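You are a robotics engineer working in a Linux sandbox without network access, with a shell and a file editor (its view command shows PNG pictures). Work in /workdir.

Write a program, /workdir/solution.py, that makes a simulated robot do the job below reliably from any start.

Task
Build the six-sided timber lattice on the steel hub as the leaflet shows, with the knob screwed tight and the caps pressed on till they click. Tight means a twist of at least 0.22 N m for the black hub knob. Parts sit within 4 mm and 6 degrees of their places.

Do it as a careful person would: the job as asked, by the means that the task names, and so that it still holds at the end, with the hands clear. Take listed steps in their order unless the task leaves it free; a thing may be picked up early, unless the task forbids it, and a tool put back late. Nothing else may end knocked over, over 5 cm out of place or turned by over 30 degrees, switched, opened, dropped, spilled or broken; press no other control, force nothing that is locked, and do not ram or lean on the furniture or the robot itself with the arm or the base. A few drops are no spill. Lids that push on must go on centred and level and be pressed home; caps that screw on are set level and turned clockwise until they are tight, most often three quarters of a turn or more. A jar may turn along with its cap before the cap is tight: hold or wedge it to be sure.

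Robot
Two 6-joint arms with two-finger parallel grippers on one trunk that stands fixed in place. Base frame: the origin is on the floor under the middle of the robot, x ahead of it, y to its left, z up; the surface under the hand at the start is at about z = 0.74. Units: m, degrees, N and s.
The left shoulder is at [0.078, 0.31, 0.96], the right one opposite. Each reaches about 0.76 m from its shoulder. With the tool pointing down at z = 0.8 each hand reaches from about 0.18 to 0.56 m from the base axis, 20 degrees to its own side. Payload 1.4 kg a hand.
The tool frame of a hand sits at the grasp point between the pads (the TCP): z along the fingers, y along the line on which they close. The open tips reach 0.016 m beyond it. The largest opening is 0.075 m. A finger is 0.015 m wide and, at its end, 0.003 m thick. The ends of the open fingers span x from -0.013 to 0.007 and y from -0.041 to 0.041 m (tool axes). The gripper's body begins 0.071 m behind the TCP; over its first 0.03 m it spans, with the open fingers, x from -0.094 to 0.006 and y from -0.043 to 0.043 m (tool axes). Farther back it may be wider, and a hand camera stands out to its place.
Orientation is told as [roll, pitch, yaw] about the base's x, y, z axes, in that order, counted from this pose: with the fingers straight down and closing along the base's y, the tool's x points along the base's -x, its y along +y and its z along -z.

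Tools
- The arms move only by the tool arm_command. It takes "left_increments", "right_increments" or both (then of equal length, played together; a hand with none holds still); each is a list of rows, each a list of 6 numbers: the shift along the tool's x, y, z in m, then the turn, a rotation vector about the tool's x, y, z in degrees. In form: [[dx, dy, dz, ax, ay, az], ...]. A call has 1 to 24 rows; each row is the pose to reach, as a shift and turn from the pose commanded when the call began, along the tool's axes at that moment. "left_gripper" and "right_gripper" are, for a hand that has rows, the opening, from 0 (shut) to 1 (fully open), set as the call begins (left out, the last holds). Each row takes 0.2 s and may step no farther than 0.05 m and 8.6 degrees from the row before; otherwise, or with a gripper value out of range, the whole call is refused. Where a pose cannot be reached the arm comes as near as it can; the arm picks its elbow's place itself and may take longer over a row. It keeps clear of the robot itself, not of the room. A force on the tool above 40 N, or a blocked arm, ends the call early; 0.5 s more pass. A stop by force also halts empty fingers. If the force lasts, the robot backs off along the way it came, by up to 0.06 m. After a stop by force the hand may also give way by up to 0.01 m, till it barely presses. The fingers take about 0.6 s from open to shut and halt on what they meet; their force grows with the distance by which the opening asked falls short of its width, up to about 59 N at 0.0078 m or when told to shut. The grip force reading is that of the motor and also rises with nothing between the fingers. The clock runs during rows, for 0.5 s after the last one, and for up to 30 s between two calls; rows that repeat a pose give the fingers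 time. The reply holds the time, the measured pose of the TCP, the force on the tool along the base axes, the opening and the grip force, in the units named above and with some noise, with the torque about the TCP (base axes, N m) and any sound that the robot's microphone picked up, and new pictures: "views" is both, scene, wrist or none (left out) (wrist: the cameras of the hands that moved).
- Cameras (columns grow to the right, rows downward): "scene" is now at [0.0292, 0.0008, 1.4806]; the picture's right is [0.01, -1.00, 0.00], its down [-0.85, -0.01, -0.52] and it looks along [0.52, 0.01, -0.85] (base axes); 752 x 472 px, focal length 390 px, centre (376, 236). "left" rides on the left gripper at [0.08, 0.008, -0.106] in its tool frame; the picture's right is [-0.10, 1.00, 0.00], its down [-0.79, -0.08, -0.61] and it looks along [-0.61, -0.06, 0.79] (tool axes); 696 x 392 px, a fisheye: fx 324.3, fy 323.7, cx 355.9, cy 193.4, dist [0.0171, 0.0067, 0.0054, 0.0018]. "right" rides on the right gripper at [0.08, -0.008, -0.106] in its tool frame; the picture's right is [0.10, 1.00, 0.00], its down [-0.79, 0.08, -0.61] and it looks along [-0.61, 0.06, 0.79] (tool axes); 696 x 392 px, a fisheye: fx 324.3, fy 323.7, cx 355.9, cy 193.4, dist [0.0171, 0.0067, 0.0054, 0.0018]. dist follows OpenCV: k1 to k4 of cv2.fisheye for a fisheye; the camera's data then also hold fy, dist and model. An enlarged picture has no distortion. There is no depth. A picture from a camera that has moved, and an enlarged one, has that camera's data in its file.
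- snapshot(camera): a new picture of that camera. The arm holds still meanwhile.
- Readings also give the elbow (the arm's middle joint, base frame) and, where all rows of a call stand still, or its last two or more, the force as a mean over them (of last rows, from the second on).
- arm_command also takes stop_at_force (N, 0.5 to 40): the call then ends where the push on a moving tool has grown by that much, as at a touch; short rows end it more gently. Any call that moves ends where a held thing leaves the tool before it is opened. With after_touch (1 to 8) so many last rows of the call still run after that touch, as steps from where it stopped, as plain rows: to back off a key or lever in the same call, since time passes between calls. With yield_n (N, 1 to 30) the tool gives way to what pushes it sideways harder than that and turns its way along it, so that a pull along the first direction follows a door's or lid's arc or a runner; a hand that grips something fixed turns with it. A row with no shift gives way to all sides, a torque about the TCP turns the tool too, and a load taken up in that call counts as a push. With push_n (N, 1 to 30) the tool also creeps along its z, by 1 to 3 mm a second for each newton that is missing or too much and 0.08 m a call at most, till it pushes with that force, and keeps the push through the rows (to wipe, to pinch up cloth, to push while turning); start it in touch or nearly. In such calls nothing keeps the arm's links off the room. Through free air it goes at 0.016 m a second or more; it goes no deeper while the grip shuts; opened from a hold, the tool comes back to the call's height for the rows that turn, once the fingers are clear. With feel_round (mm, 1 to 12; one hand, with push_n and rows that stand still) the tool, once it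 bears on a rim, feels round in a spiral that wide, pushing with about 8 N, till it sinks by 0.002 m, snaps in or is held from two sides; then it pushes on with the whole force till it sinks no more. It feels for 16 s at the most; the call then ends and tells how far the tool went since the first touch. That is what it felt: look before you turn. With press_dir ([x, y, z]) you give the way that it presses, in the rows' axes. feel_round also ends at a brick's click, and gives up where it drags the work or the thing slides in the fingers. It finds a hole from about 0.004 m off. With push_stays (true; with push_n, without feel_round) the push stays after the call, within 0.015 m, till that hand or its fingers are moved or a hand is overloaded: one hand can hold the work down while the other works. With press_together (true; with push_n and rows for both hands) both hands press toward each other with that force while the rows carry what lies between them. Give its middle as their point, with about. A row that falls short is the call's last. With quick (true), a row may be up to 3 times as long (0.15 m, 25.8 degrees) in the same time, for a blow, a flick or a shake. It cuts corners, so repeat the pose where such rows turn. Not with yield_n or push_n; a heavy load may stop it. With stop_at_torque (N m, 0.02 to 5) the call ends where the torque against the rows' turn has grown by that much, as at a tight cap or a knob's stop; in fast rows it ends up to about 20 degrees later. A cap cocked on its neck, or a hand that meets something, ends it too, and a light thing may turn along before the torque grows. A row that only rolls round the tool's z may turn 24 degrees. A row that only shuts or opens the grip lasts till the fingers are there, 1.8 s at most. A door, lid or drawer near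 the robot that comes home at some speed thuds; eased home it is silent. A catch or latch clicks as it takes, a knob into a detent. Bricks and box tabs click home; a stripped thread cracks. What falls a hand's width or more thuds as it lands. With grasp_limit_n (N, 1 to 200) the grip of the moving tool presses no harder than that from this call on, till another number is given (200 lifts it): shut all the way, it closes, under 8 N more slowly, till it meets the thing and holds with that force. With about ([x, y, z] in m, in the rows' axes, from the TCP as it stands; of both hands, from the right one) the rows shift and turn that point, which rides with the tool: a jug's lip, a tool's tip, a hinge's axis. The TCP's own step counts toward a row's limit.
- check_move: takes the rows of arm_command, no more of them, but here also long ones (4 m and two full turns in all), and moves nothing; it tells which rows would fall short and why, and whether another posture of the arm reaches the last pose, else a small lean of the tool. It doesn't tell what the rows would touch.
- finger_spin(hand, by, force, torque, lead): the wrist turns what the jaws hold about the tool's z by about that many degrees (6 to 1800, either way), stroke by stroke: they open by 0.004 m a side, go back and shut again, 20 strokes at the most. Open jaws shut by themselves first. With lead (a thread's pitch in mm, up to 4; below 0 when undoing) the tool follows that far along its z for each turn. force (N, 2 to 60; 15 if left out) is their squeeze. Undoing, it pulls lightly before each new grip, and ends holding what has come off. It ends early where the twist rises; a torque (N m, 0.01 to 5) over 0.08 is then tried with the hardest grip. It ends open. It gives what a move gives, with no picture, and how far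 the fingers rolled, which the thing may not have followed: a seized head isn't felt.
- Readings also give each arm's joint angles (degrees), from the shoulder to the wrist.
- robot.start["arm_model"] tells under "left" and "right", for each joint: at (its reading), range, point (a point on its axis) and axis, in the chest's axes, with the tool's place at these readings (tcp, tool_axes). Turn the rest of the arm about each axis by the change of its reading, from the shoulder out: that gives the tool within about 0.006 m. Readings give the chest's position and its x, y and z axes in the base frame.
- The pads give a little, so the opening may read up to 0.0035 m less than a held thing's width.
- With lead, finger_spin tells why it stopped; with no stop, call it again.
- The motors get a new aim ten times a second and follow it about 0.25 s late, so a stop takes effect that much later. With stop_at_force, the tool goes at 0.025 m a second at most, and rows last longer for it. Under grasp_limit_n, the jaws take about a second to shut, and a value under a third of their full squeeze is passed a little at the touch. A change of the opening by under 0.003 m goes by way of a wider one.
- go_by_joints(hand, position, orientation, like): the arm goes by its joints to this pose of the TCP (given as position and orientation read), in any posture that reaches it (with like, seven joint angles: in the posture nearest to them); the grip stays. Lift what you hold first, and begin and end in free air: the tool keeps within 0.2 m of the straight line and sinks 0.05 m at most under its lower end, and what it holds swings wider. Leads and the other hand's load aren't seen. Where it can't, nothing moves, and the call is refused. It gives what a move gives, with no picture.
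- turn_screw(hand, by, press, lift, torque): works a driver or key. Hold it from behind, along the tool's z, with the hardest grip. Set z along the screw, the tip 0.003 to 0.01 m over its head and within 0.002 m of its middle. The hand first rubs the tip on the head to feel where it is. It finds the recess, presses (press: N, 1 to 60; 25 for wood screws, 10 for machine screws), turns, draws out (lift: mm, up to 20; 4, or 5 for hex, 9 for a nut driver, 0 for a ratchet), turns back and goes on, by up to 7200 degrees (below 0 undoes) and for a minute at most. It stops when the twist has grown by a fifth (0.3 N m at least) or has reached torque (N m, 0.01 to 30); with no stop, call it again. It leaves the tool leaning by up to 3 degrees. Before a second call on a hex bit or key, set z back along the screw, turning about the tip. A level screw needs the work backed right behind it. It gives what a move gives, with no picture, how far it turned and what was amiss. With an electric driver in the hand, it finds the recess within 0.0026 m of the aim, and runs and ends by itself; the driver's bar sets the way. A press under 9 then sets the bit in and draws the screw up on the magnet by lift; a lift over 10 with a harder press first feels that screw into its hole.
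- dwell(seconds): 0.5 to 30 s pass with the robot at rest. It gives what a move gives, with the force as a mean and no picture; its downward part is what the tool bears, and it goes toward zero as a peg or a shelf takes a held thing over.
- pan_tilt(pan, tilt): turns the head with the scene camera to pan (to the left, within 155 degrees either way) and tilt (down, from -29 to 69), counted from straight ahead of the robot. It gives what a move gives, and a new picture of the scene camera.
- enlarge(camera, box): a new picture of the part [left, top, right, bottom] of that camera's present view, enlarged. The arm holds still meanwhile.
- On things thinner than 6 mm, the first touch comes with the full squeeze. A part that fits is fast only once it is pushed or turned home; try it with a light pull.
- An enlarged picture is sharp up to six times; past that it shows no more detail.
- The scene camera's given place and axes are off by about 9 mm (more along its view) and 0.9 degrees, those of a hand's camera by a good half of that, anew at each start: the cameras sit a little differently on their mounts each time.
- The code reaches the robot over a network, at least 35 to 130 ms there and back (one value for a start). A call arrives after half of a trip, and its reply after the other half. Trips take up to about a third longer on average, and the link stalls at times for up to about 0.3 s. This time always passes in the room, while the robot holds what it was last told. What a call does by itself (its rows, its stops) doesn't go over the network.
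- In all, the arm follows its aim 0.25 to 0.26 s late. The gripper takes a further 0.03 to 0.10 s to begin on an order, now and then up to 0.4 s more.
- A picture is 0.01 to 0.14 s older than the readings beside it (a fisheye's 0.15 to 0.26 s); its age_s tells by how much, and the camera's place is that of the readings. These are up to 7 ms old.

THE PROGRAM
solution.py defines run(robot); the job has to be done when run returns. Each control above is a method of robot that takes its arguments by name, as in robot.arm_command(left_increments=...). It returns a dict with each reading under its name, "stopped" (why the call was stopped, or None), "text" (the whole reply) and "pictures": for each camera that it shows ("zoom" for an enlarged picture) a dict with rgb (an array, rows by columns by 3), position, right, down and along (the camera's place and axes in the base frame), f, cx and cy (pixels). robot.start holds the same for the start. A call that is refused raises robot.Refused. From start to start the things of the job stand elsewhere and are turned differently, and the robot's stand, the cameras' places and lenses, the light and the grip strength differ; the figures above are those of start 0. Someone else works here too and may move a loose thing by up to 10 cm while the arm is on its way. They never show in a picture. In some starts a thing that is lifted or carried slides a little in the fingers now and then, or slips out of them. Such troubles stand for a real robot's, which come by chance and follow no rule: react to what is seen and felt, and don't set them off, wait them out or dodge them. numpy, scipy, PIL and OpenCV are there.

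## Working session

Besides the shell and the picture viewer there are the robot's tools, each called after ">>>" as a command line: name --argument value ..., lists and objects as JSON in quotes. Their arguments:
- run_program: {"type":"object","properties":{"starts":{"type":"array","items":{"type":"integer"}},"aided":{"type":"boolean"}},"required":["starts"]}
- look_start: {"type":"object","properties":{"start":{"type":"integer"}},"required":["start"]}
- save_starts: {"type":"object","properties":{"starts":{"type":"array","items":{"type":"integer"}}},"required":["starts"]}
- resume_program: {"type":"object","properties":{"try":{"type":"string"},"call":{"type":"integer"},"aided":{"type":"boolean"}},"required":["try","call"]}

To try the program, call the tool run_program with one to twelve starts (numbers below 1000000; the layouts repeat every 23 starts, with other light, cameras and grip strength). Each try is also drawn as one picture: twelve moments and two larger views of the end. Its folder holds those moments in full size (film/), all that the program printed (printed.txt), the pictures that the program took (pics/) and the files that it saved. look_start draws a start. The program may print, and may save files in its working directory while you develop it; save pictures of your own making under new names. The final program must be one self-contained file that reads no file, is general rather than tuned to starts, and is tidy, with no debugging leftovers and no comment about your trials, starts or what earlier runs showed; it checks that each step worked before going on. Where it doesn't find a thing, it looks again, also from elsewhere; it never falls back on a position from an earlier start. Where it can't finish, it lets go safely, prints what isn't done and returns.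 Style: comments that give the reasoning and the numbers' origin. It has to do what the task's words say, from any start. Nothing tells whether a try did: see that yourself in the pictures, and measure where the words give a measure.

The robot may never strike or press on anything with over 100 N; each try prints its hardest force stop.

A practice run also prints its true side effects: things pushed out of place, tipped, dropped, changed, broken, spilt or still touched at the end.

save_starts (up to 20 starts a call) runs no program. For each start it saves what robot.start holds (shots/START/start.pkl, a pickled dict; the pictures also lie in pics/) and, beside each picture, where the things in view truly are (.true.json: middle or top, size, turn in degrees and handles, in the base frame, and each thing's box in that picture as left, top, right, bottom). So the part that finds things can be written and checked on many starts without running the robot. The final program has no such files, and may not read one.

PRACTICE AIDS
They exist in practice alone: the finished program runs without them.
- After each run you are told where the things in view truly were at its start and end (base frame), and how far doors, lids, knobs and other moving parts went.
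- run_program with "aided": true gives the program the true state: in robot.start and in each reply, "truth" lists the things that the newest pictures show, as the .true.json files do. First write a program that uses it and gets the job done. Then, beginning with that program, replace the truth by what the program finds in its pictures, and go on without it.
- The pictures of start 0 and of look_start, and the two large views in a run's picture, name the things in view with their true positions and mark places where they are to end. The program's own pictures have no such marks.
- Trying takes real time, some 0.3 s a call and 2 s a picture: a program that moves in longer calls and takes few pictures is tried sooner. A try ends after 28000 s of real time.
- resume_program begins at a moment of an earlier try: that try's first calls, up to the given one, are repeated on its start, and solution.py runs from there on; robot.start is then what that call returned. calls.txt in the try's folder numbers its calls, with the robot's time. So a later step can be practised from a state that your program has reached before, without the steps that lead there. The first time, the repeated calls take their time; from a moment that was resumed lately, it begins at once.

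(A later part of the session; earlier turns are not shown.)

```bash
cd /workdir; wc -l src/*.py; cat src/a80_grasps.py
```

```text
    21 src/a00_head.py
   111 src/a10_poses.py
   283 src/a20_shapes.py
    50 src/a25_hand.py
   195 src/a30_pictures.py
   391 src/a40_belief.py
   156 src/a50_kinematics.py
    76 src/a60_bench.py
    65 src/a70_room.py
   506 src/a80_grasps.py
   157 src/a90_arm.py
   231 src/b10_eyes.py
   332 src/b20_job.py
   140 src/b30_job.py
  2714 total

# ----------------------------------------------------------------------------
# Grasps, seats, and the choice of the next move
# ----------------------------------------------------------------------------

PLAY = 6 * MM   # between each open finger and the part


def grasp_pose(x, y, yaw, tilt, floor):
    """The tool's pose on a part: closing level, its fingers leaning forward (away from the
    camera) by tilt, the pads' ends at x, y and their lowest corner at the height floor."""
    rotation = spin(yaw)[:3, :3] @ turn(-tilt * Y) @ FINGERS_DOWN
    height = floor + FINGER_TIP * np.cos(tilt) + 6.5 * MM * abs(np.sin(tilt))
    return pose(rotation, np.r_[(x, y) - 11 * MM * rotation[:2, 2], height])


class Grasps:
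    """The ways to hold one kind, apart from those that only differ by one of its turns.
    Costs are counted so that 1 is a little worse and 6 as bad as one more move."""

    TILTS = np.array([0, 12, -12, 24, -22, -30, 36, 46, 54, 60, 66]) * DEG

    def __init__(self, kind, grips):
        """A grip is x, y, yaw, floor, width, cost, and the most tilt at which it can seat the part."""
        self.kind, rows = kind, []
        for (x, y, yaw, floor, width, cost, steepest), tilt in itertools.product(grips, self.TILTS):
            tool = grasp_pose(x, y, yaw, tilt, floor)
            if kind.shape.gap(self.hand(tool, width)).min() > 0.5 * MM and self.clears_bench(tool, width):
                rows.append((tool, width, cost + (tilt / (30 * DEG)) ** 2, abs(tilt) <= steepest))
        self.tools, self.widths, self.costs, self.seating = map(np.array, zip(*rows))

    @staticmethod
    def hand(tool, width):
        return apply(tool, HAND_POINTS[:, :3] + np.outer(HAND_POINTS[:, 3] * (width + PLAY), Y))

    def clears_bench(self, tool, width):
        return (self.hand(tool, width)[:, 2] > np.where(HAND_POINTS[:, 2] < -20 * MM, 8 * MM, 0.5 * MM)).all()

    def rolled(self, least):
        """The same grasps of a tipped part after a roll about the closing line, by at least so many
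        degrees toward upright: set down like that, it falls onto its next side. Costs are extra."""
        table, kind = copy.copy(self), self.kind
        table.tools, table.costs = self.tools.copy(), np.full(len(self.tools), np.inf)
        for (k, tool), roll, way in itertools.product(enumerate(self.tools), (58, 66, 76, 82, 90), (-1, 1)):
            landing = kind.resting(turn(way * roll * DEG * tool[:3, 1]))
            gain = (lean_of(kind.tipping) - lean_of(landing @ kind.tipping)) / DEG
            if gain > max(roll, least) - 1 and self.clears_bench(landing @ tool, self.widths[k]):
                table.tools[k], table.costs[k] = landing @ tool, (90 - roll) / 5
        return table


def make_grasps():
    # Bars are best held in the middle, where a push on a peg can't swivel them between the pads.
    spoke = [(x * MM, 0, yaw, 8 * MM, 22 * MM, ((x + 15) / 35) ** 2, 40 * DEG if -32 < x < 32 else -1)
             for x in (-62, -45, -30, -15, 0, 15, 30, 62) for yaw in (0, np.pi)]
    # By its pin a spoke can be taken from any side, and with the arm stretched out nearly level.
    spoke += [(SPOKE_PIN, 0, yaw * DEG, floor * MM, 2 * PIN_RADIUS, cost, -1)
              for yaw in range(0, 360, 20) for floor, cost in ((32, 4), (44, 6))]
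    lath = [(x * MM, 0, 0, 1.5 * MM, 24 * MM, (x / 35) ** 2, 40 * DEG if abs(x) < 50 else -1) for x in range(-75, 76, 15)]
    hub = [(0, 0, yaw * DEG, floor + 2 * MM, 2 * PIN_RADIUS, cost, -1)
           for yaw in (0, 15, 30, 45) for floor, cost in ((PEG_TOP, 0), (SPOKE_HEIGHT, 3))]
    grips = {HUB: hub, SPOKE: spoke, LATH: lath, KNOB: [(-3 * MM, 0, 0, 8 * MM, 41 * MM, 0, 0)],
             CAP: [(0, 0, 0, 2.5 * MM, 19 * MM, 0, 40 * DEG)], CAP_ON_TOP: [(0, 0, 0, 3 * MM, 19 * MM, 0, -1)],
             CAP_ON_SIDE: [(2 * MM, 0, yaw * DEG, 3 * MM, 19 * MM, 0, -1) for yaw in (0, 180)]
             + [(0, 0, yaw * DEG, 4 * MM, CAP_HEIGHT, 1, -1) for yaw in (90, 270)]}
    for kind in SPOKES_ON_SIDE:
        pin, body = apply(kind.tipping, [(SPOKE_PIN, 0, 48 * MM), (0, 0, SPOKE_HEIGHT / 2)])[:, :2]
        grips[kind] = ([(*pin, yaw * DEG, 4 * MM, 2 * PIN_RADIUS, 0, -1) for yaw in (90, 270)]
                       + [(x * MM, body[1], yaw, 6 * MM, SPOKE_HEIGHT, 0, -1) for x in (-25, 0, 25) for yaw in (0, np.pi)])
    return {kind: Grasps(kind, listed) for kind, listed in grips.items()}


def make_rakes():
    """Where shut fingers can reach over a bar that lies across their way, and pull it nearer."""
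    def behind(sides, floor):
        return [(x * MM, side * y * MM, side * yaw * DEG, floor, 0, (y - 20) / 4 + ((yaw - 90) / 40) ** 2, -1)
                for side in sides for x in (-60, -30, 0, 30, 60) for y in (20, 26, 32) for yaw in range(30, 151, 20)]

    return {LATH: Grasps(LATH, behind([1], 2 * MM)), SPOKE: Grasps(SPOKE, behind([1, -1], 15 * MM))}


GRASPS, RAKES = make_grasps(), make_rakes()
# A cap falls back upright from a lean of 50 degrees and a spoke from 35; a cap has a chamfer on
# which it may stay at 66 degrees from upside down.
ROLLED = {kind: GRASPS[kind].rolled(least)
          for kind, least in ((CAP_ON_SIDE, 58), (CAP_ON_TOP, 76), *((kind, 76) for kind in SPOKES_ON_SIDE))}


def shoved(part, starts, lengths):
    """Where a part slides to when a lath's end is drawn from these places along their y by these
    lengths. Pushed off its middle, a thing turns as if its friction lay at its mean radius."""
    shape, places = part.kind.shape, np.linalg.inv(starts) @ part.pose
    radius, rows = norm(shape.points[:, :2]).mean(), np.arange(len(starts))
    face = box_points(np.linspace(-LATH_SIDE, LATH_SIDE, 5), [0], (4 * MM, 12 * MM))
    for share in np.linspace(0, 1, 70):
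        points = (face + share * lengths[:, None, None] * Y - places[:, None, :3, 3]) @ places[:, :3, :3]
        deepest = points[rows, shape.gap(points.reshape(-1, 3)).reshape(len(rows), -1).argmin(1)]
        gaps = shape.gap(deepest)
        x, y = unit(np.transpose([gaps - shape.gap(deepest + 0.1 * MM * axis) for axis in (X, Y)])).T
        lever = (deepest[:, 0] * y - deepest[:, 1] * x) / radius
        ahead = np.maximum(-gaps, 0) / (1 + lever ** 2)
        places = places @ flat(ahead * x, ahead * y, ahead * lever / radius)
    return starts @ places


class Seat:
    """A part's place on the hub, and the leaflet's step that fills it."""

    def __init__(self, step, kind, number, local, travel):
        self.step, self.kind, self.number, self.local = step, kind, number, local
        self.travel = travel   # how far the part slides down its pins
        # One that misses them stays up by that much, and pictures tell heights to some 2 mm.
        self.tolerance = np.clip(travel / 4, 2.5 * MM, 5 * MM)
        self.part = None


def make_seats():
    seats = [Seat(3, KNOB, 0, shift(z=SPOKE_HEIGHT), STUD_TOP - SPOKE_HEIGHT)]
    for number in range(6):
        ray, layer = spin(number * 60 * DEG), number % 2
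        height = SPOKE_HEIGHT + layer * LATH_HEIGHT
        chord = ray @ spin(30 * DEG) @ flat(PIN_CIRCLE * np.cos(30 * DEG), 0, 90 * DEG, height)
        seats += [Seat(2, SPOKE, number, ray @ shift(SPOKE_CIRCLE), PEG_TOP - 8.1 * MM),
                  Seat(4 + layer, LATH, number, chord, PIN_TOP - height),
                  Seat(6, CAP, number, ray @ shift(PIN_CIRCLE, 0, CAP_SEAT), PIN_TOP - CAP_SEAT)]
    return sorted(seats, key=lambda seat: seat.step)


class Move:
    """One thing done with one part: the action is the name of the Fitter's method for it."""

    def __init__(self, action, cost, arm, part, table, grasp, taken, put=None, seat=None, place=None):
        self.action, self.cost, self.arm, self.part = action, cost, arm, part
        self.seat, self.place = seat, place
        self.push = None   # of a sweep: the part to push, the lath's first place, its shift, the outcome
        self.setbacks = 0
        self.clicks = np.inf   # of a mount: how many had been heard when the part was in the hand
        self.choice, self.width = (grasp, taken), table.widths[grasp]
        self.grasp = part.kind.turns[taken] @ table.tools[grasp]               # the tool's pose on the part
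        self.turn = np.eye(4) if put is None else put @ inverse(self.grasp)    # the part's pose on its seat or place


def cheapest(moves):
    return min(filter(None, moves), key=lambda move: move.cost, default=None)


class Planner:
    """Chooses the next move from what is known now."""

    EXTRA_MOVE = 6
    CLEARING = LATTICE_RADIUS + 30 * MM   # the lattice, and room for a finger beside it

    def __init__(self, arms, bench, parts, seats, site=None):
        self.arms, self.bench, self.seats, self.site = arms, bench, seats, site
        self.hub, self.bare = parts[0], not any(seat.part for seat in seats)
        self.loose = [part for part in parts[1:] if part.known and part.seat is None]
        self.room = Room(bench, arms, [part for part in parts if part.known])
        self.takes = {}

    @staticmethod
    def postures(arm, tools):
        """The cost of the arm's posture; it must also be able to lift the tool by 3 cm."""
        shape, tools = tools.shape[:-2], tools.reshape(-1, 4, 4)
        joints, room = arm.reach(tools)
        fit = np.flatnonzero(room > 2 * DEG)
        costs = np.full(len(tools), np.inf)
        least = np.minimum(room[fit], arm.reach(shift(z=0.03) @ tools[fit])[1])
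        costs[fit] = (3 * ramp(room[fit], 35 * DEG, 0) ** 2 + (joints[fit, 5] / (2 * np.pi / 3)) ** 2
                      + np.where(least < 0, np.inf, 6 * ramp(least, 10 * DEG, 0)))
        return costs.reshape(shape)

    def rate(self, arm, table, places, grasps, ignore=None):
        """For each place and grasp the least cost, and the turn of the part that has it. With
        ignore left out, only the arm's reach counts, not what is in the hand's way."""
        tools = places[:, None, None] @ table.kind.turns @ table.tools[grasps, None]
        costs = self.postures(arm, tools)
        fit = np.nonzero(np.isfinite(costs))
        if ignore is not None and len(fit[0]):
            widths = table.widths[grasps][fit[1]]
            gaps = np.min([self.room.hand_gaps(arm, shift(z=lift) @ tools[fit], widths + play, ignore)
                           for play, lift in ((0, 0), (2 * PLAY, 0), (2 * PLAY, 0.02))], 0)
            costs[fit] += np.where(gaps > 0, 4 * ramp(gaps, 10 * MM, 0) ** 2, np.inf)
        return costs.min(2), costs.argmin(2)

    def caught(self, part, places):
        """Whether something over these places would keep the part from being lifted."""
        gaps = np.array([self.room.load_gaps(part.kind, shift(z=z) @ places, [part]) for z in np.arange(6) * 8 * MM])
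        return gaps.min(0) < np.minimum(gaps[0], 0) - 2 * MM

    def taking(self, arm, part):
        """The grasps with which this arm can take the part where it lies: indices, costs, turns."""
        if (arm, part) not in self.takes:
            table = GRASPS[part.kind]
            costs, turns = self.rate(arm, table, part.pose[None], np.arange(len(table.tools)), [part])
            tools = part.kind.turns[turns[0]] @ table.tools
            for snagged in [grasp for other, grasp in part.snags if other is arm]:
                unlike = norm(tools[:, :3, 3] - snagged[:3, 3]) + 0.05 * norm(tools[:, :3, :3] - snagged[:3, :3]).max(1)
                costs += 3 * ramp(unlike, 0.04, 0)
            grasps = np.flatnonzero(np.isfinite(costs[0]) & ~self.caught(part, part.pose[None]))
            self.takes[arm, part] = grasps, (costs[0] + table.costs)[grasps], turns[0, grasps]
        return self.takes[arm, part]

    def seating(self, seats):
        """For each arm, seat and grasp, the cost and the turn at which the seat can be filled."""
        table, places = GRASPS[seats[0].kind], self.site @ np.array([seat.local for seat in seats])
        size = len(self.arms), len(seats), len(table.tools)
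        costs, turns = np.full(size, np.inf), np.zeros(size, int)
        # What lies loose in the lattice's place will be gone by then.
        ignore = [part for part in self.room.things if (self.in_the_way(part) if part in self.loose else not self.hub_in_place())]
        for k, arm in enumerate(self.arms):
            rated = self.rate(arm, table, places, np.flatnonzero(table.seating), ignore)
            costs[k][:, table.seating], turns[k][:, table.seating] = rated
        # A hard seat has to be filled all the same, so the best way to fill it costs 2 at most.
        return costs - np.clip((costs + table.costs).min((0, 2)) - 2, 0, 50)[:, None], turns

    def hub_in_place(self):
        return norm(self.hub.pose[:2, 3] - self.site[:2, 3]) < 1e-6

    def in_the_way(self, part, radius=CLEARING):
        return norm(apply(part.pose, part.kind.shape.points)[:, :2] - self.site[:2, 3]).min() < radius

    def nearest_site(self):
        """All pins must be over the bench when their caps are pressed on, and clear of the robot's plate."""
        return max(self.bench.corners()[:, 0].min() + PIN_CIRCLE, 0.37)

    def cramped(self, sites):
        """The cost of these sites' nearness to the bench's edge and to the leaflet."""
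        depth, between_ends = self.bench.behind_leaflet(sites[:, :2, 3])
        return 100 * (ramp(self.nearest_site() - sites[:, 0, 3], 0.001, 0.02) + ramp(np.maximum(-depth, -between_ends), 0.21, 0.15) ** 2)

    def choose_site(self):
        """Where to build: the arms should reach all seats, and few things should have to give way."""
        xs = self.nearest_site() + np.arange(0, 0.07, 0.015)
        sites = np.concatenate([[self.hub.pose], flat(*grid(xs, np.arange(-0.12, 0.121, 0.02), np.arange(0, 60, 10) * DEG), TABLE)])
        costs = self.EXTRA_MOVE * (np.arange(len(sites)) > 0) + self.cramped(sites)
        for part in self.loose:
            if part.kind is not SPOKE:
                distances = norm(apply(part.pose, part.kind.shape.points)[:, :2] - sites[:, None, :2, 3]).min(1)
                costs += self.EXTRA_MOVE * ramp(distances, self.CLEARING + 0.01, self.CLEARING - 0.005)
        for seat in self.seats:
            table = GRASPS[seat.kind]
            grasps = np.flatnonzero(table.seating & (table.costs < 2))
            side = np.sign(np.median([part.pose[1, 3] for part in self.loose if part.kind is seat.kind] or [0]))
            costs += np.min([(self.rate(arm, table, sites @ seat.local, grasps)[0] + table.costs[grasps]).min(1)
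                             + self.EXTRA_MOVE * (arm.side == -side) for arm in self.arms], 0).clip(0, 50)
        # The fewer of the ways round the knob a hand can reach, the more strokes it needs.
        knob = sites[:, None] @ shift(z=SPOKE_HEIGHT) @ spin(np.arange(24) * 15 * DEG) @ GRASPS[KNOB].tools[0]
< truncated lines 264-304 >
...ite(total[row, column]):
                put = part.kind.turns[put_turns[row, column]] @ puts.tools[grasps[column]]
                moves.append(Move("carry", total[row, column], arm, part, table, grasps[column], turns[column], put,
                                  place=places[hopeful[row]]))
        return cheapest(moves)

    def prospects(self, kind, places, wishes, ignore=None):
        """For each place and wish, the least cost of taking a part from there for that wish.
        The wishes are given as what they cost with each arm (first axis) and grasp (last axis)."""
        result = np.full((len(places), wishes.shape[1]), 3.0 * self.EXTRA_MOVE)
        for arm, costs in zip(self.arms, wishes):
            grasps = np.flatnonzero(costs.min(0) < self.EXTRA_MOVE)
            if len(grasps) and len(places):
                taking = self.rate(arm, GRASPS[kind], places, grasps, ignore)[0]
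                result = np.minimum(result, (taking[:, None] + costs[:, grasps]).min(2))
        return result

    def on_bench(self, kind, places):
        """Whether these places are well on the bench, and in the head's view."""
        points = apply(places, kind.shape.points)[..., :2]
        return (self.bench.inside(points).min(1) > 15 * MM) & self.bench.in_view(places[:, :2, 3], self.bench.eye())

    def aside(self, part, must=None, shun=None):
        """A move to a free place outside the lattice's, from where the part can go straight to most
        seats of its kind, and surely fulfil the wish must. Around shun, a tool's pose, there has to
        be room for the hand. A tipped part is rolled toward upright, or else put where it can be."""
        kind, random = part.kind, np.random.default_rng(len(self.loose) + len(part.snags))
        places = flat(*random.uniform((0.22, -0.65, 0), (0.65, 0.65, 2 * np.pi), (2500, 3)).T, TABLE)
        outside = norm(apply(places, kind.shape.points)[..., :2] - self.site[:2, 3]).min(1) > self.CLEARING + 8 * MM
        places = places[outside & self.on_bench(kind, places)]
        gaps = self.room.load_gaps(kind, places, [part])
        places, gaps = places[gaps > 12 * MM][:400], gaps[gaps > 12 * MM][:400]
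        seats = [seat for seat in self.seats if seat.kind is kind.upright and seat.part is None]
        costs = self.prospects(kind.upright, places, self.seating(seats)[0] + GRASPS[kind.upright].costs).mean(1)
        costs += 4 * ramp(gaps, Room.FAR, 12 * MM) + 3 * norm(places[:, :2, 3] - part.pose[:2, 3])
        if shun is not None:
            costs += 20 * ramp(norm(places[:, :2, 3] - shun[:2, 3]), 0.3, 0.2)
        if kind in ROLLED:
            move = self.to_place(part, places, costs, ROLLED[kind])
            if move:
                return move
            must = np.tile(ROLLED[kind].costs, (2, 1))
        if must is not None and np.isfinite(must.min()):
            # What is in the hand's way takes long to work out, so that is done for the likeliest places only.
            wish = must[:, None] - must.min()
            prospects = self.prospects(kind, places, wish)[:, 0] + 2
            likely = np.argsort(costs + 3 * prospects)[:40]
            prospects[likely] = self.prospects(kind, places[likely], wish, [part])[:, 0]
            costs += 3 * prospects
            # If one move doesn't bring it to a place that will do, it should bring it nearer to one.
            hopeless = prospects >= 3 * self.EXTRA_MOVE
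            if hopeless.all():
                return None
            costs += 30 * hopeless * norm(places[:, :2, 3] - places[costs.argmin(), :2, 3])
        return self.to_place(part, places, costs)

    def put_away(self, move):
        """A move to the bench for the part that is in the hand for that move."""
        for arm in self.arms:
            grasps, turns = np.array([move.choice] * (arm is move.arm), int).reshape(-1, 2).T
            self.takes[arm, move.part] = grasps, np.zeros(len(grasps)), turns
        return self.aside(move.part)

    def make_way(self, part):
        """A move of what keeps the hand from taking or raking this part."""
        tables = [tables[part.kind] for tables in (GRASPS, RAKES) if part.kind in tables]
        for table, arm in itertools.product(tables, self.arms):
            costs, turns = self.rate(arm, table, part.pose[None], np.arange(len(table.tools)), self.loose)
            best = np.argmin(costs[0] + table.costs)
            tool = part.pose @ part.kind.turns[turns[0, best]] @ table.tools[best]
            for other in self.loose if np.isfinite(costs[0, best]) else ():
                gap = Room(self.bench, self.arms, [other]).hand_gaps(arm, tool[None], table.widths[best] + 2 * PLAY)[0]
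                move = other is not part and gap < 3 * MM and self.aside(other, shun=tool)
                if move:
                    return move
        return None

    def rake(self, part):
        """A pull that brings a bar nearer; the move's place is where the bar should come to."""
        moves = []
        for arm in self.arms if part.kind in RAKES else ():
            table = RAKES[part.kind]
            grasps = np.arange(len(table.tools))
            costs, turns = self.rate(arm, table, part.pose[None], grasps, [])
            for way, length in itertools.product((0, 0.5, -0.5), (0.07, 0.04)):
                place = shift(*apply(spin(way), length * unit((arm.linkage.base - part.pose[:3, 3]) * (1, 1, 0)))) @ part.pose
                total = costs[0] + table.costs + abs(way) - 50 * length
                total += 8 * ramp(self.room.load_gaps(part.kind, place[None], [part])[0], 10 * MM, -5 * MM)
                # The fingers must be behind the bar, as seen along the pull.
                sides = (part.kind.turns[turns[0]] @ table.tools)[:, 1, 3] * (inverse(part.pose) @ place)[1, 3]
                total[sides >= 0] = np.inf
                if np.isfinite(total.min()):
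                    best = total.argmin()
                    moves.append(Move("rake", total[best], arm, part, table, best, turns[0, best], place=place))
        return cheapest(moves)

    def beyond(self, part):
        """Whether no hand could take the part but at full stretch, even with the other loose ones gone."""
        table = GRASPS[part.kind]
        return all(norm(part.pose[:2, 3] - arm.linkage.base[:2]) > 0.5 for arm in self.arms) and all(
            self.rate(arm, table, part.pose[None], np.arange(len(table.tools)), self.loose)[0].min() > 7 for arm in self.arms)

    def leeway(self, kind, places):
        """The most room, in degrees, that an arm's joints have at any grasp of a part in these places."""
        tools = (places[:, None, None] @ kind.turns[:, None] @ GRASPS[kind].tools).reshape(-1, 4, 4)
        return np.max([arm.reach(tools)[1].reshape(len(places), -1).max(1) for arm in self.arms], 0) / DEG

    def shoves(self, part):
        """Ways to draw a part nearer with a hanging lath: its first places, its shifts, the outcomes and their costs."""
        points, starts, blades = apply(part.pose, part.kind.shape.points), [], []
        for arm, angle, lean in itertools.product(self.arms, np.arange(-45, 46, 15) * DEG, np.arange(10, 41, 10) * DEG):
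            dx, dy = arm.linkage.base[:2] - part.pose[:2, 3]
            frame = flat(0, 0, np.arctan2(dy, dx) + angle - 90 * DEG, TABLE)   # its y is the way of the pull
            x, y, z = apply(inverse(frame), points).T
            # The lath's end stands on the bench, and its top leans over the part.
            hanging = pose(turn(-lean * X) @ np.c_[UP, X, Y]) @ shift(LATH_END, 0, -LATH_HEIGHT)
            for offset in np.unique(np.linspace(0.5, -0.5, 7) * max(np.ptp(x) - 0.04, 0)) + (x.min() + x.max()) / 2:
                starts.append(frame @ shift(offset, (y - z * np.tan(lean))[abs(x - offset) < LATH_SIDE + 0.01].min() - 0.015))
                blades.append(starts[-1] @ hanging)
        starts, blades = np.array(starts), np.array(blades)
        # With the lath, no hand reaches farther than 0.87 m from the arm's foot.
        near = np.min([norm(starts[:, :2, 3] - arm.linkage.base[:2]) for arm in self.arms], 0) < 0.87
        free = np.repeat(np.flatnonzero(near & (self.room.load_gaps(LATH, blades) > 5 * MM)), 3)
        if not len(free):
            return [[]] * 4
        starts, blades, lengths = starts[free], blades[free], np.resize((0.08, 0.13, 0.18), len(free))
        ways, ends = lengths[:, None] * starts[:, :3, 1], shoved(part, starts, lengths)
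        gains = np.minimum(self.leeway(part.kind, ends), 40) - self.leeway(part.kind, part.pose[None])
        # Other loose parts may be pushed along, but not the laths, one of which goes back to its place.
        soft = [other for other in self.loose if other.kind is not LATH] + [part]
        hard, easy = (np.min([self.room.load_gaps(part.kind, shift(*(-back * ways.T)) @ ends, ignore) for back in (0, 0.25)], 0)
                      for ignore in (soft, [part]))
        good = (gains > 4) & (hard > 15 * MM) & self.on_bench(part.kind, ends)
        return blades[good], ways[good], ends[good], (4 * ramp(easy, 0.02, 0) - gains / 4 + 10 * lengths)[good]

    def sweep(self, part):
        """A pull with a lath, held by its end, for a part that is out of reach; or a move of a lath to where it can be taken so."""
        helpers, table = [other for other in self.loose if other.kind is LATH and other is not part], GRASPS[LATH]
        blades, ways, ends, costs = self.shoves(part)
        must, pushes = np.full((2, len(table.tools)), np.inf), {}
        for (k, arm), grasp in itertools.product(enumerate(self.arms), np.flatnonzero(table.tools[:, 0, 3] > 0.055)):
            if len(blades):
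                rated, turns = self.rate(arm, table, blades, [grasp], [])
                totals = costs + rated[:, 0]
                for row in np.argsort(totals)[:min(12, np.isfinite(totals).sum())]:
                    blade = blades[row] @ LATH.turns[turns[row, 0]]
                    tools = shift(*np.outer(ways[row], np.linspace(0, 1, 9))) @ blade @ table.tools[grasp]
                    if arm.reach(tools)[1].min() > 2 * DEG and self.room.hand_gaps(arm, tools, table.widths[grasp], [part]).min() > 3 * MM:
                        must[k, grasp], pushes[arm, grasp] = totals[row], (blade, ways[row], ends[row])
                        break
        moves = []
        for (k, arm), helper in itertools.product(enumerate(self.arms), helpers if pushes else ()):
            for grasp, cost, taken in zip(*self.taking(arm, helper)):
                if cost - table.costs[grasp] + must[k, grasp] < must.min() + 2 * self.EXTRA_MOVE:
                    moves.append(Move("sweep", cost + must[k, grasp], arm, helper, table, grasp, taken, place=helper.pose))
                    blade, way, end = pushes[arm, grasp]
                    moves[-1].push = part, blade @ inverse(LATH.turns[taken]), way, end
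        return cheapest(moves) or cheapest(self.aside(helper, must) for helper in (helpers if pushes else ()))

    def drag(self, way):
        """A slide of the whole lattice along the bench, by its knob or else by the stud."""
        handle = next(seat.part for seat in self.seats if seat.kind is KNOB) or self.hub
        table, place, moves = GRASPS[handle.kind], shift(*way) @ handle.pose, []
        for arm, taken in itertools.product(self.arms, range(len(handle.kind.turns))):
            tools = np.array([handle.pose, place])[:, None] @ handle.kind.turns[taken] @ table.tools
            costs = self.postures(arm, tools).sum(0) + table.costs
            costs[self.room.hand_gaps(arm, tools[0], table.widths + 2 * PLAY, [handle]) < 0] = np.inf
            if np.isfinite(costs.min()):
                moves.append(Move("drag", costs.min(), arm, handle, table, costs.argmin(), taken, place=place))
        return cheapest(moves)

    def uncover(self, part):
        """A drag of the lattice off a part that has fallen under it."""
        if self.bare or not self.in_the_way(part):
            return None
        angles, lengths = grid(np.arange(24) * 15 * DEG, (0.02, 0.035, 0.05, 0.07))
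        ways, table = np.c_[np.cos(angles), np.sin(angles), 0 * angles] * lengths[:, None], GRASPS[part.kind]
        # Against the lattice, it is as if the part went the other way.
        passing = [shift(*(-share * ways.T)) @ part.pose for share in np.linspace(0, 1, 6)]
        gaps = np.array([self.room.load_gaps(part.kind, places, self.loose) for places in passing])
        costs = np.min([self.rate(arm, table, passing[-1], np.arange(len(table.tools)), self.loose)[0] + table.costs
                        for arm in self.arms], 0).min(1).clip(0, 50)
        costs += 50 * self.caught(part, passing[-1]) + 10 * (gaps.min(0) < np.minimum(gaps[0], 0) - MM) + 40 * lengths
        return self.drag(ways[np.argmin(costs + self.cramped(shift(*ways.T) @ self.site) / 5)])

    def next_move(self):
        """The move that is due, or None if the hand can't take any of the parts that are."""
        seats = [seat for seat in self.seats if seat.part is None]
        seats = [seat for seat in seats if seat.kind is seats[0].kind]
        fallen = sorted((part for part in self.loose if part.perched or part.kind in ROLLED), key=lambda part: -part.pose[2, 3])
        blocking = [part for part in self.loose if self.in_the_way(part)]
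        # Parts that are due can go straight to their seats, if only the hub gets to its place.
        if self.hub_in_place():
            blocking = [part for part in blocking if part.kind is not seats[0].kind]
        elif self.bare:
            blocking = [part for part in blocking if part.kind is not SPOKE or self.in_the_way(part, HUB_RADIUS + 15 * MM)]
        for part in fallen + blocking:
            move = self.aside(part) or self.rake(part) or self.make_way(part) or self.uncover(part)
            if move:
                return move
        if not self.hub_in_place():
            move = self.to_place(self.hub, self.site[None]) if self.bare else self.drag((self.site - self.hub.pose)[:2, 3])
            return move or self.make_way(self.hub)
        # What is out of reach is fetched early, while there are laths to do it with.
        for part in filter(self.beyond, self.loose):
            move = self.rake(part) or self.sweep(part)
            if move:
                return move
        move = self.to_seat(seats)
        if move:
            return move
        parts = [part for part in self.loose if part.kind is seats[0].kind]
        parts = [part for part in parts if self.in_the_way(part)] or parts
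        must = self.seating([seat for seat in seats if seat.step == seats[0].step])[0].min(1) + GRASPS[seats[0].kind].costs
        for way_out in (lambda part: self.aside(part, must), self.rake, self.make_way, self.uncover, self.sweep):
            move = cheapest(map(way_out, parts))
            if move:
                return move
        return None
```

```bash
cd /workdir; sed -n 232,285p src/a80_grasps.py; cat dev/rp.py; cat src/b30_job.py
```

```text
        """Where to build: the arms should reach all seats, and few things should have to give way."""
        xs = self.nearest_site() + np.arange(0, 0.07, 0.015)
        sites = np.concatenate([[self.hub.pose], flat(*grid(xs, np.arange(-0.12, 0.121, 0.02), np.arange(0, 60, 10) * DEG), TABLE)])
        costs = self.EXTRA_MOVE * (np.arange(len(sites)) > 0) + self.cramped(sites)
        for part in self.loose:
            if part.kind is not SPOKE:
                distances = norm(apply(part.pose, part.kind.shape.points)[:, :2] - sites[:, None, :2, 3]).min(1)
                costs += self.EXTRA_MOVE * ramp(distances, self.CLEARING + 0.01, self.CLEARING - 0.005)
        for seat in self.seats:
            table = GRASPS[seat.kind]
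            grasps = np.flatnonzero(table.seating & (table.costs < 2))
            side = np.sign(np.median([part.pose[1, 3] for part in self.loose if part.kind is seat.kind] or [0]))
            costs += np.min([(self.rate(arm, table, sites @ seat.local, grasps)[0] + table.costs[grasps]).min(1)
                             + self.EXTRA_MOVE * (arm.side == -side) for arm in self.arms], 0).clip(0, 50)
        # The fewer of the ways round the knob a hand can reach, the more strokes it needs.
        knob = sites[:, None] @ shift(z=SPOKE_HEIGHT) @ spin(np.arange(24) * 15 * DEG) @ GRASPS[KNOB].tools[0]
        strokes = [(arm.reach(knob.reshape(-1, 4, 4))[1] > 8 * DEG).reshape(len(sites), -1).sum(1) for arm in self.arms]
        return sites[np.argmin(costs + self.EXTRA_MOVE * ramp(np.max(strokes, 0), 12, 4))]

    def to_seat(self, seats):
        """The best direct move onto one of the seats that are due, of a plan that fills them all."""
        parts = [part for part in self.loose if part.kind is seats[0].kind]
        moves = {}
        for arm, seat_costs, seat_turns in zip(self.arms, *self.seating(seats)):
            for row, part in enumerate(parts):
                grasps, costs, turns = self.taking(arm, part)
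                for column, seat in enumerate(seats if len(grasps) else ()):
                    total = costs + seat_costs[column, grasps]
                    best, known = total.argmin(), moves.get((row, column))
                    if total[best] < (known.cost if known else 2 * self.EXTRA_MOVE):
                        put = part.kind.turns[seat_turns[column, grasps[best]]] @ GRASPS[part.kind].tools[grasps[best]]
                        moves[row, column] = Move("mount", total[best], arm, part, GRASPS[part.kind], grasps[best], turns[best],
                                                  put, seat=seat)
        table = np.outer(np.ones(len(parts)), [self.EXTRA_MOVE * (4 if seat.step == seats[0].step else 2) for seat in seats])
        for pair, move in moves.items():
            table[pair] = move.cost
        planned = [moves[pair] for pair in zip(*linear_sum_assignment(table)) if pair in moves]
        due = [move for move in planned if move.seat.step == seats[0].step and self.room.load_gaps(
            move.part.kind, (self.site @ move.seat.local)[None], set(self.room.things) - set(self.loose) | {move.part}) > 5 * MM]
        return min(due, key=lambda move: move.cost - 10 * self.in_the_way(move.part), default=None)

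    def to_place(self, part, places, bonus=0.0, rolled=None):
        """The best move of a part to one of these places on the bench, each with its own extra cost."""
        table, extra, moves = GRASPS[part.kind], bonus + np.zeros(len(places)), []
        puts = rolled or table
        for arm in self.arms:
            grasps, costs, turns = self.taking(arm, part)
            costs = costs + (rolled.costs[grasps] if rolled else 0)
            keep = np.argsort(costs)[:min(24, np.isfinite(costs).sum())]
            if not len(keep) or not len(places):
                continue
            grasps, costs, turns = grasps[keep], costs[keep], turns[keep]
            hopeful = np.argsort(extra + (costs + self.rate(arm, puts, places, grasps)[0]).min(1))[:12]
            put_costs, put_turns = self.rate(arm, puts, places[hopeful], grasps, [part])
import sys
_a=sys.argv;__name__='rp'
exec(open('fake.py').read().split('def main')[0])
import st;st.dump=lambda *a:None
_f=Arm.follow
def follow(s,readings,*a,**k):
    j,room=s.linkage.solve(np.array(readings));i=room.argmin()
    print('   follow',s.name,len(readings),'end',readings[-1][:3,3]*1e3,np.round(j[-1]/DEG).astype(int),'minroom %.0f at %d'%(room[i]/DEG,i),np.round(j[i]/DEG).astype(int) if room[i]<5*DEG else '')
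    return _f(s,readings,*a,**k)
Arm.follow=follow
_G['t']=0
def rp(run,n):
    import re
    fs=sorted(int(re.findall(r'state_(\d+)',f)[0]) for f in glob.glob(f'../runs/{run}/state_*.pkl'));n=max(k for k in fs if k<=n)
    job=load(f'../runs/{run}/state_{n}.pkl');_G['n']=n;job.robot=Fake(job,0)
    print('state',n,[(a.name,np.round(a.joints/DEG).astype(int)) for a in job.arms]);return job
def pic(run,n,cam):
    import json
    from PIL import Image
    fs=sorted(glob.glob(f'../runs/{run}/pics/*_{cam}.png'),key=lambda f:abs(int(os.path.basename(f).split('_')[0])-n));print(fs[0])
    d=json.load(open(fs[0][:-4]+'.json'));d['rgb']=np.array(Image.open(fs[0]).convert('RGB'));return d
def pic_at(run,arm):
    import json
    from PIL import Image
    want=(arm.reading@arm.camera.anchor)[:3,3]
    f=min(glob.glob(f'../runs/{run}/pics/*_{arm.name}.json'),key=lambda f:norm(np.array(json.load(open(f))['position'])-want))
    d=json.load(open(f));print(f,norm(np.array(d['position'])-want));d['rgb']=np.array(Image.open(f[:-5]+'.png').convert('RGB'));return d
_j=Outline.judge
def judge(s,place,slack):
    _j(s,place,slack)
    if _G.get('j'):
        hit = ramp(s.trust, 0, 0.5) * ramp(np.abs(s.misfit()) / max(1, slack * s.scale), 1.6, 0.8)
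        tells = s.weight[:, None] * (s.across[:, :3] @ place[:3, :2]) ** 2;tells += 0.02 * tells.sum(1, keepdims=True)
        print('   judge',s.kind.name,len(s),'q',np.round(hit@tells/tells.sum(0)*100),'detail %.2f'%s.detail,'share %.2f scale %.1f'%(s.share,s.scale));_G['o']=s,hit,tells
Outline.judge=judge
def show_hits(sight,box=None,k=3):
    s,hit,tells=_G['o'];im=cv2.resize(np.ascontiguousarray(sight.picture.colour[...,::-1]).astype(np.uint8),None,fx=k,fy=k,interpolation=cv2.INTER_CUBIC);im=(255*(im/255.)**.7).astype(np.uint8)
    for p,h,t in zip(s.pixel,hit,tells[:,0]/tells[:,0].sum()): cv2.circle(im,tuple(int(a) for a in np.round(((p+.5)*k-.5)*16)),int(16+600*t),(0,int(255*h),int(255*(1-h))),1,cv2.LINE_AA,4)
    if box: im=im[box[1]*k:box[3]*k,box[0]*k:box[2]*k]
    cv2.imwrite('/tmp/m.png',im)


# ----------------------------------------------------------------------------
# The job
# ----------------------------------------------------------------------------

class Job(Fitter):
    """Goes through the leaflet's steps. Each move is planned from what is known then, so after
    a setback it is enough to empty the hands and look round."""

    def __init__(self, robot):
        super().__init__(robot)
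        self.site, self.founded = None, False   # where the hub belongs, and whether it has been there
        self.move = None                        # the move under way
        self.surveyed = None                    # the leaflet's step for which all was last checked

    def due(self):
        """The leaflet's step that is to be done, or None after the last."""
        return min((seat.step for seat in self.seats if not seat.part or seat.kind is KNOB and not self.tight), default=None)

    def planner(self):
        if self.site is None:
            planner = Planner(self.arms, self.bench, self.parts, self.seats)
            self.site = planner.choose_site() if planner.bare else self.hub.pose
            self.founded = norm(self.site[:2, 3] - self.hub.pose[:2, 3]) < 1e-6
        # A hub that has slid by a little stays there; one that has been pushed away has to go back.
        back = (self.site - self.hub.pose)[:2, 3]
        site = shift(*back * (norm(back) > 0.015)) @ self.hub.pose if self.founded else self.site
        return Planner(self.arms, self.bench, self.parts, self.seats, site)

    def look_round(self):
        puzzles = self.survey()
        for arm in self.arms:
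            if not arm.calibrated:
                self.calibrate(arm)
                self.park(arm)
        self.search(puzzles)
        if not self.hub.known:
            raise Setback("the hub isn't found")
        if len(self.lattice()) == 1 and self.site is not None and norm(self.hub.pose[:2, 3] - self.site[:2, 3]) > 0.02:
            self.site = None
        self.surveyed = self.due()

    def step(self):
        """Make the next move."""
        knob = next(seat.part for seat in self.seats if seat.kind is KNOB)
        self.move = move = self.knob_move(knob) if knob and not self.tight else self.planner().next_move()
        if move is None or move.action == "drag":   # then the lattice stays wherever it is afterwards
            self.site = None
        if move is None:
            raise Setback(f"no part for step {self.due()} can be taken")
        known = len(self.known())
        getattr(self, move.action)(move)
        self.founded |= move.part is self.hub
        if len(self.known()) < known or move.action == "drag":
            self.surveyed = None
        self.move = None

    def recover(self):
        """After a move that failed, get the hand empty and away from the parts."""
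        move = self.move
        arm, part = move.arm, move.part
        part.snags.append((arm, move.grasp))
        move.setbacks += 1
        arm.relax(opening=0 if arm.held else None)
        if arm.held and arm.opening < 3 * MM:
            arm.held, arm.load = None, 0.0
            self.lose(part)
        if not arm.held:
            arm.grip(max(arm.opening + PLAY, move.width + 2 * PLAY))
            arm.go(arm.raised(arm.pose, 0.04), wait=0)
        elif part.seat or move.seat and self.clicked(move):
            self.release(move)
        else:
            away = self.planner().put_away(move) if move.setbacks < 3 else None
            if away:
                arm.go(arm.raised(arm.pose, np.clip(TABLE + PIN_TOP + 0.01 - part.pose[2, 3], 0.01, 0.045)), wait=0)
                self.put(away)
            else:
                self.set_down(arm)
        self.move = None

    def set_down(self, arm):
        """Lower what the hand holds onto whatever lies below, and let it go."""
        lowest = apply(arm.held.pose, arm.held.kind.shape.points)[:, 2].min()
        with contextlib.suppress(Setback):
            arm.go(shift(z=TABLE - lowest) @ arm.pose, step=4 * MM, stop_at_force=8)
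        self.lose(self.let_go(arm, None))
        arm.go(arm.raised(arm.pose, 0.04), wait=0)

    def build(self):
        """Go on till the lattice is whole, or till eight setbacks or 25 moves have brought no progress."""
        progress = setbacks = moves = 0
        while setbacks < 8 and moves < 25:
            try:
                if self.move:
                    self.recover()
                if self.surveyed is None or self.surveyed != self.due():
                    self.look_round()
                if not self.due():
                    return
                moves += 1
                self.step()
            except Setback as setback:
                print(f"Setback: {setback}.")
                self.surveyed = None
                setbacks += 1
            if len(self.lattice()) + self.tight > progress:
                progress, setbacks, moves = len(self.lattice()) + self.tight, 0, 0

    def leave(self):
        """Empty the hands and take them away, whatever has happened."""
        for _ in range(4):
            with contextlib.suppress(Setback):
                if self.move:
                    self.recover()
                for arm in self.arms:
                    self.park(arm)
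                return

    def faults(self):
        """What isn't as the task asks."""
        faults = [] if self.tight else ["the knob isn't tight"]
        for seat in self.seats:
            if not seat.part:
                faults.append(f"a {seat.kind.name} of step {seat.step} isn't mounted")
            elif norm(seat.part.local[:3, 3] - seat.local[:3, 3]) > 4 * MM:
                faults.append(f"a {seat.kind.name} seems to be over 4 mm off its place")
        if self.clicks < sum(part.kind is CAP for part in self.lattice()):
            faults.append("a cap was heard to pop off")
        return faults


def run(robot):
    job = Job(robot)
    try:
        job.build()
    finally:
        job.leave()
    print("Not done: " + "; ".join(job.faults()) + "." if job.faults() else "The lattice is built.")
```

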